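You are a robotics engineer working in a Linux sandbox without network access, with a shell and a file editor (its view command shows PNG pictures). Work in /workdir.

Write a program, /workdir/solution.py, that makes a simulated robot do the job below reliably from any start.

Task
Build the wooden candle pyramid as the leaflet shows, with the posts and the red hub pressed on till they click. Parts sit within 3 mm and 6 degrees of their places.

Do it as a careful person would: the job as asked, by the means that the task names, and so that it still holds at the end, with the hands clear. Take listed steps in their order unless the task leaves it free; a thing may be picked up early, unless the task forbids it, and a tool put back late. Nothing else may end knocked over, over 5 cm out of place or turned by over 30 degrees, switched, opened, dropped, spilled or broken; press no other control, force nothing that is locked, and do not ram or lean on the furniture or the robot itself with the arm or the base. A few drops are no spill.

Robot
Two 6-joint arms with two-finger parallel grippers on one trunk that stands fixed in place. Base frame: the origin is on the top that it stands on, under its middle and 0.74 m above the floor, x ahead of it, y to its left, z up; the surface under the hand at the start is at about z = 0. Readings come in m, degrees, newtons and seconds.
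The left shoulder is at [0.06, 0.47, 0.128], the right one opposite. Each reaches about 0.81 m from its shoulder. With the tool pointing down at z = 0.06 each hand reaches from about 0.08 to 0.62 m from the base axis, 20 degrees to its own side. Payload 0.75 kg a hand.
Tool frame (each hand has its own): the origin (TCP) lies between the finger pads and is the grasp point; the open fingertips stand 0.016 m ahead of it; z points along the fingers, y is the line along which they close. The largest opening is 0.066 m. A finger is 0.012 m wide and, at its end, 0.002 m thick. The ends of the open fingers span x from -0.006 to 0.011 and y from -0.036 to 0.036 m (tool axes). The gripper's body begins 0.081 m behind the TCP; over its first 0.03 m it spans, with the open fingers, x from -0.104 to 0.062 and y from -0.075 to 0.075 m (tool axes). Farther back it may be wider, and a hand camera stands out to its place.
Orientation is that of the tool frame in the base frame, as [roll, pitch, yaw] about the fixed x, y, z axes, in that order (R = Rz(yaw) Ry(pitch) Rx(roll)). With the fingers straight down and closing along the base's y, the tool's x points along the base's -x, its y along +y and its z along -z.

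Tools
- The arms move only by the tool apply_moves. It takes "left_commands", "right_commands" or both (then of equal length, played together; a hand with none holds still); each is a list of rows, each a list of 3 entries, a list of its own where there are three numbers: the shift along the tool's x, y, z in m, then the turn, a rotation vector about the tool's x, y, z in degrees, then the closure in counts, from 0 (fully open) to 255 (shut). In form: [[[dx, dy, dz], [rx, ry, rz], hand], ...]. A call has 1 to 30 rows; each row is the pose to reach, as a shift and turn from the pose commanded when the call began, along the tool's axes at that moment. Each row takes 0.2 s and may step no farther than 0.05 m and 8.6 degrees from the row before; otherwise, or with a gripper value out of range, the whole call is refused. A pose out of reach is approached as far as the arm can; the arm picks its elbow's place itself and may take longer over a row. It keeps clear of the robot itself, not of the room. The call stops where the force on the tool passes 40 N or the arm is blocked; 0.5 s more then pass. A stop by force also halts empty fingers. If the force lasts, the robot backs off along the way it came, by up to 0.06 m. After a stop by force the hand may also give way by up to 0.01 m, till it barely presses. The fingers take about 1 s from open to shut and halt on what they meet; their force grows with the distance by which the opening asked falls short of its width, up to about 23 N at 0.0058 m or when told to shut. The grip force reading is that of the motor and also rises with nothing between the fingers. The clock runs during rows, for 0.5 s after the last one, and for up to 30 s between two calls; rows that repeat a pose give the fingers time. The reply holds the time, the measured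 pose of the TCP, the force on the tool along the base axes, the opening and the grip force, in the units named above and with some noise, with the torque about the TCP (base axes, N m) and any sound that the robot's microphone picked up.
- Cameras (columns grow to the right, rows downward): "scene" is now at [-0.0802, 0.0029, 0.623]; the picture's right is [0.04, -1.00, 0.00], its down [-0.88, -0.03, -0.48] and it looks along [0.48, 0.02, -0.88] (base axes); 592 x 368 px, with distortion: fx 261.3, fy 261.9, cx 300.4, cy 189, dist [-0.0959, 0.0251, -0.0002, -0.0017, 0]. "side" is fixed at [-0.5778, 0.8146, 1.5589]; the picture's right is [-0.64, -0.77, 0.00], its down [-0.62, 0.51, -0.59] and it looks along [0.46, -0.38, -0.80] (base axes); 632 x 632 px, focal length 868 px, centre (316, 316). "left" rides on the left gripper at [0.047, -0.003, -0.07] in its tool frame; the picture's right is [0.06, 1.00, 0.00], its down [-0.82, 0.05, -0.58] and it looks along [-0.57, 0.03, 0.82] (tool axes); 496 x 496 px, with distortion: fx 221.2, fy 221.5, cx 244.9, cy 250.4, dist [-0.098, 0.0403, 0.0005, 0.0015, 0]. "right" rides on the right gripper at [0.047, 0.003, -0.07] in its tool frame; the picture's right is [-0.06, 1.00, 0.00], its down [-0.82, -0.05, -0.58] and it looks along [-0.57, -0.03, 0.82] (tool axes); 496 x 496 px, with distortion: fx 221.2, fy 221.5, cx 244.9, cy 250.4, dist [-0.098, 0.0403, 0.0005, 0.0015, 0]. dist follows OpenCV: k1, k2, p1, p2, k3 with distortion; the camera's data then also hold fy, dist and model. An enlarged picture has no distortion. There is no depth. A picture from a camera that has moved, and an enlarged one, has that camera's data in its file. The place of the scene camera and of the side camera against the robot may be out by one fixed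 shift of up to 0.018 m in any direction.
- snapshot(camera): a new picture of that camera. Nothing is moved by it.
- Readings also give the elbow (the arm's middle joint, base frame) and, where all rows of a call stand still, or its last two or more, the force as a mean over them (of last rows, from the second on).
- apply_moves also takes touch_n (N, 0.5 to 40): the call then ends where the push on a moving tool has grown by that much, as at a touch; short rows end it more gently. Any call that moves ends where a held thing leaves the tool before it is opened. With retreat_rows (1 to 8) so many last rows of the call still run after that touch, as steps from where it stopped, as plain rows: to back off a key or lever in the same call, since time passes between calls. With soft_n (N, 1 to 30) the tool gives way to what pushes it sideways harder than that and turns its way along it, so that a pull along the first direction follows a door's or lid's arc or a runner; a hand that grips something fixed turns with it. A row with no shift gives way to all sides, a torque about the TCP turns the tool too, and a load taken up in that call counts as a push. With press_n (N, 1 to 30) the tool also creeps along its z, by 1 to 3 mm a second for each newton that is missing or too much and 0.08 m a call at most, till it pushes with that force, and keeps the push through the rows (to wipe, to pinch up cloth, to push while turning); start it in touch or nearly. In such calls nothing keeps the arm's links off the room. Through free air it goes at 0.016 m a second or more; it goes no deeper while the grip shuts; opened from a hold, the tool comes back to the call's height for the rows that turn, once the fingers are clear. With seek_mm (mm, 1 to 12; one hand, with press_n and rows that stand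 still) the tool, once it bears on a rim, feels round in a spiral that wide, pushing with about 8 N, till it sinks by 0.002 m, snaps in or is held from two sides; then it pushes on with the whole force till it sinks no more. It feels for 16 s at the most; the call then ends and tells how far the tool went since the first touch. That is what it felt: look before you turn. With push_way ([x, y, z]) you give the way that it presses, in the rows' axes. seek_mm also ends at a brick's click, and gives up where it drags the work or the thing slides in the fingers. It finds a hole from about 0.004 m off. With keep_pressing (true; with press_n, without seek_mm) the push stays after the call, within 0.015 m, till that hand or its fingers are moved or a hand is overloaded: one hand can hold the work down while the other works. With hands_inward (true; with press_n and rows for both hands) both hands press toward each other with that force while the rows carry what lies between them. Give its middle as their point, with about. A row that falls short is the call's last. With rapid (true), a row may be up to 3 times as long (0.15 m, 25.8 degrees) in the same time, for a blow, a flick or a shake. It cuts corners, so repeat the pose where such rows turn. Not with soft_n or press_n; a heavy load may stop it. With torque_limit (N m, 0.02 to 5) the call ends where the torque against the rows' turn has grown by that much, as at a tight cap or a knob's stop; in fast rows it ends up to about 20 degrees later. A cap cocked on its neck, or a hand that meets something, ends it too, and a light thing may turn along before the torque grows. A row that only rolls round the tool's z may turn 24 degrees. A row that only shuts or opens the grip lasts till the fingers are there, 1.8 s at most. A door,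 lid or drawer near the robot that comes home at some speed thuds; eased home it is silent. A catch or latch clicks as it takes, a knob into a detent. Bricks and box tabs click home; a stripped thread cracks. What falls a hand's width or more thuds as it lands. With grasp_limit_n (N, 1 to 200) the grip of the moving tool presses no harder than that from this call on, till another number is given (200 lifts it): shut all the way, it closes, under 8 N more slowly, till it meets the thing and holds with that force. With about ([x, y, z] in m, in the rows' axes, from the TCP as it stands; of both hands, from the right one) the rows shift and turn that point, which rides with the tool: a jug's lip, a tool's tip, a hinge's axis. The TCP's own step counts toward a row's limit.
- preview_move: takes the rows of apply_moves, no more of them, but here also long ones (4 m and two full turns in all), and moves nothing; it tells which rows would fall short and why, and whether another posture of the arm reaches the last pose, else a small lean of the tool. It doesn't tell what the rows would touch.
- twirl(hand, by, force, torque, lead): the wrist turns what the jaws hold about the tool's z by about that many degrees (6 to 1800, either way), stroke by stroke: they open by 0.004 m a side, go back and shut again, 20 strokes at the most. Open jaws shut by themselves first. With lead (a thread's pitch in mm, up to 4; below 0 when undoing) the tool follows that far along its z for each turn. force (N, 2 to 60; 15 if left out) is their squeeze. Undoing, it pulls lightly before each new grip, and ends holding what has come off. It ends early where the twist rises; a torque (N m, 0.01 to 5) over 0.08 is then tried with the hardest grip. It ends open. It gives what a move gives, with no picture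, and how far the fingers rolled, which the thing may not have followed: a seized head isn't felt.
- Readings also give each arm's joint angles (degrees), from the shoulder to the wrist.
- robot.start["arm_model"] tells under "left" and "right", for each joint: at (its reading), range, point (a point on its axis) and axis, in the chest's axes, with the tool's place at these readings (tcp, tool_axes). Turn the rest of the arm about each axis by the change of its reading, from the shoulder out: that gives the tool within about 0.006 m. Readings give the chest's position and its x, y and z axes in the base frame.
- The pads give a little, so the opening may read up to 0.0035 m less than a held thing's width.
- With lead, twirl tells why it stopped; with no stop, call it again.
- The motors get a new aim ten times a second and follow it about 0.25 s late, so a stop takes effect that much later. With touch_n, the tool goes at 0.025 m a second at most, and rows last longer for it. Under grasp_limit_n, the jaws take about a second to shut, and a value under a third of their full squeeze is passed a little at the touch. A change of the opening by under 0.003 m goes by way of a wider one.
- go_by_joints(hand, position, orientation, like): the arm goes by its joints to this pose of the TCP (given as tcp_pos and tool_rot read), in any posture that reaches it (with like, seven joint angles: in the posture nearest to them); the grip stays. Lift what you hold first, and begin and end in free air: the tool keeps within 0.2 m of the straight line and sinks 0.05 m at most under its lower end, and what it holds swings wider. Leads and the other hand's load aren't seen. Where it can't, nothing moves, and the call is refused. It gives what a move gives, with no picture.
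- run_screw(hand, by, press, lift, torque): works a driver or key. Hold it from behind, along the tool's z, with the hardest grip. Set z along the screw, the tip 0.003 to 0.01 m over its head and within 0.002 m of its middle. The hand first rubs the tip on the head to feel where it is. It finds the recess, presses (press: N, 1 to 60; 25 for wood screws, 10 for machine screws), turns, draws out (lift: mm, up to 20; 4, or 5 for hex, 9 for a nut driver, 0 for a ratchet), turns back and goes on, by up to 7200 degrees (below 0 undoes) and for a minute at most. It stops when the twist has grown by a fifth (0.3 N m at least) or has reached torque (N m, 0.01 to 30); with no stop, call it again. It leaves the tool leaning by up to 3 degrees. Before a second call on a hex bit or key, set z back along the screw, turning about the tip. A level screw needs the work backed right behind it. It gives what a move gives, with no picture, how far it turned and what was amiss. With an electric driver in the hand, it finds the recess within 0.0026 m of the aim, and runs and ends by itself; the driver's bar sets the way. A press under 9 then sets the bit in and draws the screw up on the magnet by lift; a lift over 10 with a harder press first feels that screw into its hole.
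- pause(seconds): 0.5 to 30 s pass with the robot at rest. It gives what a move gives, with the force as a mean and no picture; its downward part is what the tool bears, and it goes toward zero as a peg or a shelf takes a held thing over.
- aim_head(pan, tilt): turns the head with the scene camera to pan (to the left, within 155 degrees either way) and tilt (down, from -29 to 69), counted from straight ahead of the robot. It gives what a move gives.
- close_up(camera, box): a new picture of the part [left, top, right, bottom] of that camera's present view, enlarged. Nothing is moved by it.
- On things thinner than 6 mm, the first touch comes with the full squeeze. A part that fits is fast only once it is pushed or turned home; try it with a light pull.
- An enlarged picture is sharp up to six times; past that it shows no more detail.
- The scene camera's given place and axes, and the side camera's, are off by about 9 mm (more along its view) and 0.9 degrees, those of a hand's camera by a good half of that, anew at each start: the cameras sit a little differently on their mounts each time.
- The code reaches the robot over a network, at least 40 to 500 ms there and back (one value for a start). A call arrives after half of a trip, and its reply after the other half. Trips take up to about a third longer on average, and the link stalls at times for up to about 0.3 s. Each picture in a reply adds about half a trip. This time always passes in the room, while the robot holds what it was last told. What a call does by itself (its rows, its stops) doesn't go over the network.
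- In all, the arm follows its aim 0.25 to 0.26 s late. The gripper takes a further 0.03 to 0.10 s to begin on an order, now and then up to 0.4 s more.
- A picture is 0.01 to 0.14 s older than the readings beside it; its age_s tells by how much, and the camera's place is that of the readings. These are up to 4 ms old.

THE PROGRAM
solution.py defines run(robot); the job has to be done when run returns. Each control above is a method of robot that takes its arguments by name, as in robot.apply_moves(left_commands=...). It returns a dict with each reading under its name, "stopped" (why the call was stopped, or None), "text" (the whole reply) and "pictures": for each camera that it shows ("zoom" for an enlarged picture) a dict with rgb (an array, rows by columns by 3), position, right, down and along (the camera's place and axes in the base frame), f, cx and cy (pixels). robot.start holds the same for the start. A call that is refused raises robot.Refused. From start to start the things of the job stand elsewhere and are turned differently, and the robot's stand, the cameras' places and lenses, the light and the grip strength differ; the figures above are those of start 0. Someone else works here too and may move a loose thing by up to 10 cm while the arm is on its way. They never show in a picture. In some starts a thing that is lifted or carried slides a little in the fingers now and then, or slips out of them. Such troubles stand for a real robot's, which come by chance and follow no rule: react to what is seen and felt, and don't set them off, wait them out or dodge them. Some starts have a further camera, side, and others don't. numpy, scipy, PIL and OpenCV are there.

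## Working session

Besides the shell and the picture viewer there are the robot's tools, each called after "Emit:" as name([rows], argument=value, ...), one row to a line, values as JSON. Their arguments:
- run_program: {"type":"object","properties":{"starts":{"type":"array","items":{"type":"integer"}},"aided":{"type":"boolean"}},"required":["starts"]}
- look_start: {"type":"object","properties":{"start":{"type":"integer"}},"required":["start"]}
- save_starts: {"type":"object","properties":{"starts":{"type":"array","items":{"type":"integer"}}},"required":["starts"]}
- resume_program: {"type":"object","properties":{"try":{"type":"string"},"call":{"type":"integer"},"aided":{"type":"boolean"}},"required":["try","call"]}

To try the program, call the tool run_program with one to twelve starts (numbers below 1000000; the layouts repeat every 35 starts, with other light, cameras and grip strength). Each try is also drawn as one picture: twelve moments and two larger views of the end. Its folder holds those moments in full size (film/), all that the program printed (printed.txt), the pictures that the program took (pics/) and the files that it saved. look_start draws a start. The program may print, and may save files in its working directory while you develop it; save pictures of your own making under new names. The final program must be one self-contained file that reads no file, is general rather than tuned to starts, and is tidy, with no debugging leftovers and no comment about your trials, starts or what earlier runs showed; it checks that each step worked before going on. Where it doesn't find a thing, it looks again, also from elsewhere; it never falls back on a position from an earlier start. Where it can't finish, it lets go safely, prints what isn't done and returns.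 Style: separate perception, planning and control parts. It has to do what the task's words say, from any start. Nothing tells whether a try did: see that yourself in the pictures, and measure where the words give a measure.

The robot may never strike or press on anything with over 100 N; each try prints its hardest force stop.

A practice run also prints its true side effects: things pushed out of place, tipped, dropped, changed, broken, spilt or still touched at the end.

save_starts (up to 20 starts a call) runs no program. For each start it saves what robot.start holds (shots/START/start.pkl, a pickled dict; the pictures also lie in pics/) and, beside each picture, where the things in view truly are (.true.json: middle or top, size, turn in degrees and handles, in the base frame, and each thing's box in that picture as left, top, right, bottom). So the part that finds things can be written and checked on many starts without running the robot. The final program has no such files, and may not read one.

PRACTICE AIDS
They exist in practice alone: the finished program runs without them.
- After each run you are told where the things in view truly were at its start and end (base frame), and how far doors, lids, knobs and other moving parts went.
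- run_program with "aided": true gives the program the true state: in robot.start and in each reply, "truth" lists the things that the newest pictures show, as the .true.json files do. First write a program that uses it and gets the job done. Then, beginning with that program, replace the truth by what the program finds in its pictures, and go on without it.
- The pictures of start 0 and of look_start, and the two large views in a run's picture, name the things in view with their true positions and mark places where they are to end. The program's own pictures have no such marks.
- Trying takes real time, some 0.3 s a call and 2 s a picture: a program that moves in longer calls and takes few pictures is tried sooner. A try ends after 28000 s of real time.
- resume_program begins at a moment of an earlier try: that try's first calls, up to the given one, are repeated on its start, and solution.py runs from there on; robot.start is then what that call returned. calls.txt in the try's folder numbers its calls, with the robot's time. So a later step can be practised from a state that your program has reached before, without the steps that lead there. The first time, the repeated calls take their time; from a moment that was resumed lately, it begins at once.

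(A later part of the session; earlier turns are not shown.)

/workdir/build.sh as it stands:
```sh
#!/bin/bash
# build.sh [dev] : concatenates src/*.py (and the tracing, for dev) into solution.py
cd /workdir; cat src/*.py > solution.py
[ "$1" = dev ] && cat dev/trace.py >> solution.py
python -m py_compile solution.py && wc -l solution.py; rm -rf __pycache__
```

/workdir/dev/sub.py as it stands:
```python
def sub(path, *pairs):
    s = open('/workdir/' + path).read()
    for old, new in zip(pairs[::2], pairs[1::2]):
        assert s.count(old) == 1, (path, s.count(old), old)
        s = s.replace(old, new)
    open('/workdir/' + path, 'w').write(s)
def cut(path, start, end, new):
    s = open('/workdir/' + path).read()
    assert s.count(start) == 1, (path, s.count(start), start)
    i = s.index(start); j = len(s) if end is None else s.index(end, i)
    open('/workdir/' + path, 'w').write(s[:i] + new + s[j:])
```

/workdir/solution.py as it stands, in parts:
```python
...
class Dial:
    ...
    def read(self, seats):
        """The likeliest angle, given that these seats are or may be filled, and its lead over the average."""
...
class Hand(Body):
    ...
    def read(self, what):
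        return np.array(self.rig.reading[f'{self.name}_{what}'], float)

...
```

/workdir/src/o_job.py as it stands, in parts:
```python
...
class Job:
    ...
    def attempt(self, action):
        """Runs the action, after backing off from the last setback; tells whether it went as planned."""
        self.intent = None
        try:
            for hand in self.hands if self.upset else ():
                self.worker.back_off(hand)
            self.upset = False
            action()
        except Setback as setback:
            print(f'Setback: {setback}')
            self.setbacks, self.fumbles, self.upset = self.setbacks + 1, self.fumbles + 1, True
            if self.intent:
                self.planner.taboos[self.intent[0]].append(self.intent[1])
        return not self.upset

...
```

```bash
cd /workdir; cat src/a_geometry.py src/e_arm.py src/h_survey.py
```

```text
"""Builds the wooden candle pyramid. Lengths are in mm and angles in degrees throughout."""
import collections
import contextlib
import functools
import itertools
import operator

import cv2
import numpy as np
from scipy import ndimage
from scipy.sparse.csgraph import dijkstra
from scipy.spatial import ConvexHull
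from scipy.spatial.distance import cdist
from scipy.spatial.transform import Rotation

# ======================================================================================
# Geometry
# ======================================================================================

X, Y, Z = np.eye(3)
FIRST = operator.itemgetter(0)


def rot(vector):
    """Rotation matrix of a rotation vector."""
    return cv2.Rodrigues(np.radians(np.asarray(vector, float)))[0]


def rotvec(matrix):
    return Rotation.from_matrix(matrix[:3, :3]).as_rotvec(degrees=True)


def pose(turn=None, place=(0, 0, 0)):
    result = np.eye(4)
    if turn is not None:
        result[:3, :3] = turn
    result[:3, 3] = place
    return result


def shift(x=0.0, y=0.0, z=0.0):
    return pose(None, (x, y, z))


def spin(angle):
    return pose(rot(Z * angle))


def moved(frame, by):
    return pose(frame[:3, :3], frame[:3, 3] + by)


def inverse(frame):
    return pose(frame[:3, :3].T, -frame[:3, :3].T @ frame[:3, 3])


def carry(frame, points):
    return np.asarray(points, float) @ frame[:3, :3].T + frame[:3, 3]


def nudge(frame, step):
    """The frame shifted (step[:3]) and turned (step[3:]) in its own axes."""
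    return frame @ pose(rot(step[3:]), step[:3])


def difference(frame, other):
    """The step that nudges frame onto other."""
    between = inverse(frame) @ other
    return np.r_[between[:3, 3], rotvec(between)]


def norm(vector):
    return float(np.linalg.norm(vector))


def unit(vector):
    return vector / np.maximum(np.linalg.norm(vector, axis=-1, keepdims=True), 1e-12)


def wrap(angle, period=360.0):
    return (angle + period / 2) % period - period / 2


def bearing(vector):
    return float(np.degrees(np.arctan2(vector[1], vector[0])))


def heading(angle):
    return rot(Z * angle) @ X


def angle_between(first, second):
    return float(np.degrees(np.arccos(np.clip(unit(first) @ unit(second), -1, 1))))


def turn_between(first, second):
    """The shortest rotation that takes one direction to another."""
    return rot(unit(np.cross(first, second)) * angle_between(first, second))


def tilt_of(frame):
    return angle_between(frame[:3, 2], Z)


def yaw_of(frame):
    return bearing(turn_between(frame[:3, 2], Z) @ frame[:3, 0])


def grid(*axes):
    return np.stack(np.meshgrid(*axes, indexing='ij'), -1).reshape(-1, len(axes)).astype(float)


def skew(vector):
    return np.array([[0, -vector[2], vector[1]], [vector[2], 0, -vector[0]], [-vector[1], vector[0], 0]])


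def adjoint(frame):
    """Maps a step in this frame's axes to the same motion as a step of its parent."""
    result = np.zeros((6, 6))
    result[:3, :3] = result[3:, 3:] = frame[:3, :3]
    result[:3, 3:] = np.radians(skew(frame[:3, 3]) @ frame[:3, :3])
    return result


# ======================================================================================
# The arms' kinematics
# ======================================================================================

SIDES = {'left': 1, 'right': -1}
ELBOW = np.array([59.55, 0, 300])
FOREARM, WRIST_TO_TCP = 300, 199.8
JOINT_AXES = (Z, Y, Y, Z, Y, Z)
JOINT_LEVERS = np.array([9, 9, 6, 3.5, 3.5, 2])
JOINT_RANGE = np.array([(-170, 170), (-100, 68), (16, 170), (-170, 170), (8, 122), (-170, 170)])
STRETCHED = 22


class Kinematics:
    """One arm. Its joints turn about z, y, y, z, y, z; with all at zero it points straight up."""

    def __init__(self, side):
        self.shoulder = np.array([60, 470 * side, 128.0])
        self.links = np.array([shift(*link) for link in (self.shoulder, 0 * Z, ELBOW, FOREARM * Z, 0 * Z, 0 * Z)])
        self.turns = np.array([np.pad(skew(axis), (0, 1)) for axis in JOINT_AXES])

    def frames(self, joints):
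        """The frame after each joint, and last the tool's; for one posture or an array of them."""
        angles = np.radians(joints)[..., None, None]
        steps = self.links + np.sin(angles) * self.turns + (1 - np.cos(angles)) * (self.turns @ self.turns)
        frames = list(itertools.accumulate(np.moveaxis(steps, -3, 0), np.matmul))
        return frames + [frames[-1] @ shift(z=WRIST_TO_TCP)]

    def forward(self, joints):
        return self.frames(joints)[-1]

    def jacobian(self, joints):
        """The tool's step, in its own axes, for a degree of each joint."""
        *frames, tool = self.frames(joints)
        axes = np.array([frame[:3, :3] @ axis for frame, axis in zip(frames, JOINT_AXES)])
        levers = tool[:3, 3] - np.array([frame[:3, 3] for frame in frames])
        return np.c_[np.radians(np.cross(axes, levers)) @ tool[:3, :3], axes @ tool[:3, :3]].T

    def solve(self, tool, strict=True):
        """The joints for a tool pose, elbow up and wrist bent down. Too far gives None, or else the nearest."""
        wrist = tool[:3, 3] - WRIST_TO_TCP * tool[:3, 2] - self.shoulder
        out, upper = np.hypot(wrist[0], wrist[1]), norm(ELBOW)
        cosine = (out ** 2 + wrist[2] ** 2 - upper ** 2 - FOREARM ** 2) / (2 * upper * FOREARM)
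        if abs(cosine) > 1 and strict:
            return None
        cosine = min(max(cosine, -1), 1)
        bend, offset = np.arccos(cosine), np.arctan2(ELBOW[0], ELBOW[2])
        lean = np.arctan2(out, wrist[2]) - np.arctan2(FOREARM * np.sin(bend), upper + FOREARM * cosine)
        swing, lean, bend = bearing(wrist), np.degrees(lean - offset), np.degrees(bend + offset)
        rest = (rot(Z * swing) @ rot(Y * (lean + bend))).T @ tool[:3, :3]
        roll, nod, twist = bearing(rest[:, 2]), angle_between(rest[:, 2], Z), bearing((-rest[2, 0], rest[2, 1]))
        if nod < 20 and abs(roll) > 120:
            roll, nod, twist = wrap(roll + 180), -nod, wrap(twist + 180)
        return np.array([swing, lean, bend, roll, nod, twist])


def wrist_radius(joints):
    """How far out the wrist is from the axis about which the arm swings."""
    lean, bend = np.radians(joints[1:3])
    return ELBOW[0] * np.cos(lean) + ELBOW[2] * np.sin(lean) + FOREARM * np.sin(lean + bend)


def is_sound(joints):
    """Whether there is such a posture, within the joints' ranges and away from the singular ones."""
    return joints is not None and (joints == joints.clip(*JOINT_RANGE.T)).all() and wrist_radius(joints) > 35


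def aimed(yaw, pitch=0.0, roll=0.0):
    """A tool orientation: fingers down, leaning by pitch toward yaw, with the camera behind them."""
    return rot(Z * yaw) @ rot(Y * (180 - pitch)) @ rot(X * roll)


# ======================================================================================
# Perception: finding things whose places are not known
# ======================================================================================

def stencil(kind, frame):
    """Points on the thing as the camera would see it, their materials, a ring round it, and its heart."""
    middle, radius = kind.solid.bounds()
    middle, span = carry(frame, middle), np.linspace(-1.15, 1.15, 39) * radius
    rays = unit(middle + grid(span, span, [0]) @ turn_between(Z, middle).T)
    far, material = (layer.reshape(39, 39) for layer in cast_all([(kind.solid, frame)], rays)[:2])
    gap, nearest = ndimage.distance_transform_edt(~np.isfinite(far), return_indices=True)
    points = rays.reshape(39, 39, 3) * far[tuple(nearest)][..., None]
    low = carry(inverse(frame), points)[..., 2] < 100
    depth = ndimage.distance_transform_edt(low & (material == kind.colour))
    heart = points.reshape(-1, 3)[(depth - np.linalg.norm(points - middle, axis=2) / radius).argmax()]
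    inside, ring = low & (gap == 0), low & (gap > 1) & (gap < 2.3)
    thin = inside.sum() // 70 + 1
    return points[inside][::thin], material[inside][::thin], points[ring][::ring.sum() // 50 + 1], heart


class Search:
    """Matches the things' colours with those parts of a view that nothing known explains."""

    LEAST = 0.5
    LOOKALIKES = {GRIPPER: slice(None), BROWN: slice(None), PAPER: slice(None), BLACK: [BLACK, WHITE]}

    def __init__(self, view, eye, others):
        self.view, self.eye = view, eye
        self.stride = max(1, round(3 * view.focal / eye[2, 3] * -eye[2, 2]))
        self.looks = view.looks[:, ::self.stride, ::self.stride]
        self.rays = view.rays(grid(*(np.arange(count) * self.stride for count in self.looks.shape[1:]))[:, ::-1])
        self.taken = np.zeros(self.looks.shape, bool)
        self.taken[:] = (self.rays @ eye[2, :3] > -0.2).reshape(self.looks.shape[1:])
        for solid, frame in others:
            self.explain(solid, frame)

    def explain(self, solid, frame):
        material = cast_all([(solid, frame)], self.rays)[1].reshape(self.looks.shape[1:])
        for stuff in set(np.unique(material)) - {TABLE}:
            self.taken[self.LOOKALIKES.get(stuff, stuff)] |= cv2.dilate(np.uint8(material == stuff), np.ones((5, 5))) > 0

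    def sample(self, layers, material, points):
        pixels = self.view.project(points)
        column, row = np.moveaxis(np.rint(pixels / self.stride).astype(int), -1, 0)
        return layers[material, row.clip(0, layers.shape[1] - 1), column.clip(0, layers.shape[2] - 1)]

    def slide(self, rays, point):
        """The level shifts, in the camera's frame, that bring the point onto each ray."""
        up = self.eye[2, :3]
        return rays * ((point @ up) / (rays @ up))[:, None] - point

    def placings(self, kind, rest):
        """Frames in this rest and every heading near each patch of the thing's colour, with the rays to that patch."""
        step, below = int(kind.solid.bounds()[1] / 100) + 1, inverse(self.eye)[:3, 3]
        seeds = np.zeros(self.looks.shape[1:], bool)
        seeds[::step, ::step] = True
        seeds = self.rays[(seeds & (self.looks[kind.colour] > 0.6) & ~self.taken[kind.colour]).ravel()]
        spots = carry(self.eye, below + self.slide(seeds, below))[:, :2]
        cells = np.unique(spots // max(0.35 * self.eye[2, 3], 60), axis=0, return_inverse=True)[1].ravel()
        for cell, yaw in itertools.product(np.unique(cells), kind.yaws(rest)):
            frame = spin(yaw) @ rest
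            middle = carry(frame, kind.solid.bounds()[0])[:2]
            yield shift(*(spots[cells == cell].mean(0) - middle)) @ frame, seeds[cells == cell]

    def matches(self, kind, placings):
        """The frames at which the colours agree, each with its points in the camera's frame; the best first."""
        fresh = self.looks * ~self.taken
        shown = np.maximum(np.maximum(fresh, fresh[kind.colour]), np.float32(0.45) * self.taken.any(0))
        radius, inward, found = kind.solid.bounds()[1], inverse(self.eye), []
        for frame, seeds in placings:
            inside, material, ring, heart = stencil(kind, inward @ frame)
            shifts = np.zeros((1, 3)) if seeds is None else self.slide(seeds, heart)
            scores = self.sample(shown, material, inside + shifts[:, None]).mean(1)
            shifts, scores = shifts[scores > self.LEAST], scores[scores > self.LEAST]
            scores = scores - self.sample(fresh, kind.colour, ring + shifts[:, None]).mean(1)
            while len(scores) and scores.max() > self.LEAST:
                best = shifts[scores.argmax()]
                found.append((scores.max(), moved(frame, self.eye[:3, :3] @ best), inside + best))
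                scores = np.where(np.linalg.norm(shifts - best, axis=1) > 0.7 * radius, scores, 0)
        return [match[1:] for match in sorted(found, key=FIRST, reverse=True)]

    def candidates(self, kind, rests, seats):
        """For each likely place, the rival frames of the thing there. Its rests take turns in proposing places."""
        middle, radius = kind.solid.bounds()
        marks = middle + radius * np.array([0 * Z, Z, X * (kind.period >= 180)])
        lists = [self.matches(kind, self.placings(kind, rest)) for rest in rests]
        lists[0][:0] = self.matches(kind, [(seat, None) for seat in seats])
        tried = []

        def is_new(frame):
            return all(np.abs(carry(frame - other, marks)).max() > 15 for other in tried)

        for frame, inside in filter(None, itertools.chain(*itertools.zip_longest(*lists))):
            free = self.sample(self.looks[kind.colour, None] * ~self.taken[kind.colour], 0, inside).mean() > 0.25
            if free and is_new(frame):
                tried.append(frame)
                rivals = [next((other for other, _ in matches if norm(carry(other - frame, middle)) < 0.6 * radius), frame)
                          for matches in lists]
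                rivals = list(filter(is_new, rivals))
                tried += rivals
                yield [frame] + rivals


class Survey:
    """Finds the table and everything on it."""

    ON_TABLE = (300, 300, 0.1, 0.05, 0.05, 8)
    ASKEW = (300, 300, 2, 5, 5, 10)
    LEANING = (2, 2, 2, 6, 6, 0)

    def __init__(self, rig, scene, eyes):
        self.rig, self.belief, self.scene, self.eyes = rig, rig.belief, scene, eyes

    def overview(self, camera):
        return self.eyes.take(camera, [0, 0, *map(int, camera.size)])

    def map_table(self, view):
        """Takes the table's edges from its green top, and tells walls from a neighbouring table."""
        eye = self.rig.head.world()
        green = ndimage.binary_opening(cv2.GaussianBlur(view.looks[TABLE], (0, 0), 1) > 0.6, iterations=2)
        labels = ndimage.label(green)[0]
        rays = view.rays(np.argwhere(labels == np.bincount(labels[green]).argmax())[:, ::-1]) @ eye[:3, :3].T
        points = eye[:3, 3] - rays * eye[2, 3] / rays[:, 2:]
        low, high = points.min(0), points.max(0)
        walled = []
        for turn in (0, 90, 180, 270):
            beyond = (low + high) / 2 + heading(turn) * ((high - low) / 2 + 50)
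            beyond = carry(inverse(eye), beyond + np.outer(range(-100, 300, 10), abs(heading(turn + 90))))
            walled.append(turn != 180 and view.like(WOOD, view.project(beyond)).mean() < 0.4)
        self.scene.table, self.scene.room = (low, high), [(make_room(low, high, walled), np.eye(4))]

    def tiles(self, camera):
        """Enlarged pictures that together cover the camera's view."""
        for corner in grid((0.3, 0, 0.6), (0.15, 0.4)):
            yield self.eyes.take(camera, [int(side) for side in np.r_[corner, corner + 0.4] * np.tile(camera.size, 2)])

    def search(self, camera, view):
        """Looks for all lost things in this view; when few are left, also for fallen ones."""
        fallen = len(self.scene.lost()) < 6
        search = Search(view, camera.world(), self.eyes.others(camera))
        for kind in dict.fromkeys(thing.kind for thing in self.scene.lost()):
            wanted = [thing for thing in self.scene.lost() if thing.kind is kind]
            rests = kind.rests if fallen else kind.rests[:1]
            seats = [rack.world() @ seat for rack in self.scene.all(RACK) for seat in RACK_SEATS if kind is VANE]
            search.eye, misses = camera.world(), 0
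            for rivals in search.candidates(kind, rests, seats):
                if not self.scene.is_on_table(carry(rivals[0], kind.solid.bounds()[0])):
                    continue
                if self.confirm(camera, wanted[0], [frame for rival in rivals for frame in self.borne(camera, kind, rival)]):
                    for member in self.scene.family(wanted.pop(0)):
                        search.explain(member.kind.solid, inverse(camera.world()) @ member.world())
                else:
                    misses += 1
                if not wanted or misses > 1 + len(rests) + len(wanted):
                    break

    def search_seats(self, camera):
        """Looks whether lost parts are in fact in their seats."""
        for thing in self.scene.lost():
            seats = [seat for seat in self.scene.free(thing.kind) if seat.parent in self.scene.pyramid()]
            if seats:
                view = self.eyes.frame(camera, [seats[0].parent, self.suppose(camera, thing, seats[0].world())])
                if thing.kind in RIDERS:
                    self.scene.right_rotor()
                    self.eyes.measure_turning(camera, view, seats[0].parent)
                for seat in seats:
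                    likely = self.presence(camera, view, self.suppose(camera, thing, seat.world()), 0) > 0.4
                    if likely and self.confirm(camera, thing, [seat.world()]):
                        break

    def borne(self, camera, kind, frame):
        """Where on the line of sight to this frame the thing may lie: on the table, or on something flat."""
        if kind in STAYERS or kind.lowest(frame) > 2:
            return [frame]
        floors = [(thing.kind.solid, inverse(thing.world())) for thing in self.scene.things
                  if thing.kind in (BASE, RACK) or thing is self.scene.seats[0].part]
        sight, frames = camera.world()[:3, 3] - carry(frame, kind.solid.bounds()[0]), []
        for height in (0, PLATE_TOP, RACK_TOP, WASHER_TOP + DISC_TOP):
            raised = moved(frame, sight * height / sight[2])
            foot = carry(raised, kind.solid.bounds()[0]) * (1, 1, 0) + Z * height
            sunk = np.any([solid.distance(carry(inward @ raised, kind.cloud)) < -3 for solid, inward in floors], axis=0)
            held = height == 0 or any(abs(solid.distance(carry(inward, [foot]))[0]) < 2 for solid, inward in floors)
            frames += [raised] * int(held and sunk.mean() < 0.2)
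        return frames or [frame]

    def suppose(self, camera, thing, frame):
        """Believes the thing to be on the line of sight to this frame, and at its height."""
        if thing.kind is BASE:
            frame = pose(rot(Z * yaw_of(thing.frame)), frame[:3, 3])
        standing = tilt_of(frame) < 1 and frame[2, 3] < 1 and thing.kind is not LEAFLET
        thing.put(None, frame, self.ON_TABLE if standing else self.ASKEW)
        seen = self.belief.between(camera, thing)[0]
        ray = unit(inverse(seen)[:3, 3] - thing.kind.solid.bounds()[0])
        self.belief.learn(camera, thing, seen, np.pad((np.eye(3) - np.outer(ray, ray)) / 4 ** 2, (0, 3)))
        return thing

    def confirm(self, camera, thing, rivals):
        """Takes a closer look at a place, and keeps the best of the rival frames if its edges are there."""
        thing.slack = None if thing.kind in STAYERS or len(self.scene.lost()) > 3 else (self.LEANING, None)
        view = self.eyes.frame(camera, [self.suppose(camera, thing, rivals[0])])
        self.scene.found.add(thing)
        if len(rivals) > 1:
            merits = [self.eyes.fit(camera, view, self.suppose(camera, thing, frame)).merit() for frame in rivals]
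            self.suppose(camera, thing, rivals[np.argmax(merits)])
        turning = thing.kind in (BASE, TURNTABLE, HUB) and tilt_of(thing.frame) < 5
        fit = (self.eyes.measure_turning if turning else self.eyes.measure)(camera, view, thing)
        if fit and fit.count > 40:
            self.scene.settle(thing, (1, 1, 1, 1, 1, 2))
        else:
            self.scene.forget(thing)
        return thing in self.scene.found

    def sweep(self, camera, view):
        """Searches the camera's whole view, then piece by piece; tells whether all is found."""
        for piece in itertools.chain([view], self.tiles(camera)):
            self.search(camera, piece)
            if not self.scene.lost():
                return True
        return False

    def presence(self, camera, view, thing, if_hidden=1):
        """How much the thing's place looks like it (0 to 1), where it would stand out."""
        points, materials = stencil(thing.kind, inverse(camera.world()) @ thing.world())[:2]
        far, behind = cast_all(self.eyes.others(camera, thing), unit(points))[:2]
        pixels = view.project(points)
        shown = view.holds(pixels) & (far > np.linalg.norm(points, axis=1) - 1)
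        telling = shown & (behind != materials)
        like = np.maximum(view.like(materials, pixels), view.like(thing.kind.colour, pixels) * (behind != thing.kind.colour))
        return like[telling].mean() if shown.mean() > 0.4 and telling.mean() > 0.15 else if_hidden

    def doubts(self):
        """The things that seem to have left their places. Under the crossbar, the snowmen no longer show well."""
        head = self.rig.head
        view, unseen = self.overview(head), (LEAFLET, SNOWMAN) if self.scene.one(CROSSBAR).parent else (LEAFLET,)
        return [thing for thing in self.scene.things if thing.kind not in unseen and self.presence(head, view, thing) < 0.25]

    def recheck(self, things):
        """Measures the base and these things with the head, and forgets those that are not there."""
        for thing in dict.fromkeys(self.scene.all(BASE) + things):
            if self.scene.known(thing) and not self.eyes.look(self.rig.head, thing):
                self.scene.forget(thing)
```

```bash
cd /workdir; ./build.sh; python dev/names.py | grep -v "unused local"; awk 'length>130{print FILENAME": "FNR}' src/*.py; grep -n "print(\|open(\|import \|truth" solution.py; grep -n -i "start [0-9]\|trial\|earlier run\|debug\|todo" solution.py
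```

```text
2584 solution.py
unused globals ['CUP_FLOOR', 'SLOT_RING', 'VANE_SEAT', 'run']
attrs unknown ['Counter', 'Refused', 'as_euler', 'as_matrix', 'as_rotvec', 'at', 'defaultdict', 'equations', 'from_euler', 'from_matrix', 'hand', 'itemgetter', 'neighbors', 'simplices', 'spot', 'start', 'suppress']
never read []
long lines []
2:import collections
3:import contextlib
4:import functools
5:import itertools
6:import operator
8:import cv2
9:import numpy as np
10:from scipy import ndimage
11:from scipy.sparse.csgraph import dijkstra
12:from scipy.spatial import ConvexHull
13:from scipy.spatial.distance import cdist
14:from scipy.spatial.transform import Rotation
2565:            print(f'Setback: {setback}')
2580:        print('Not done: ' + ', '.join(undone) if undone else 'The pyramid is built.')
```

```bash
cd /workdir; cat > /tmp/e2.py <<'E'
exec(open('/workdir/dev/sub.py').read())
sub('src/o_job.py',
'''        """Runs the action, after backing off from the last setback; tells whether it went as planned."""
''','''        """Runs the action, after backing off from the last setback; tells whether it went as planned.

        A picture from which nothing can be worked out counts as a setback too."""
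''',
'except Setback as setback:\n            print','except (Setback, ValueError) as setback:\n            print')
E
python /tmp/e2.py; ./build.sh; rm -rf bak/src_ctx9; cp -r src bak/src_ctx9; md5sum solution.py
```

```text
2586 solution.py
ccdd73fb516bbe299f4fb7f56290060b  solution.py
```

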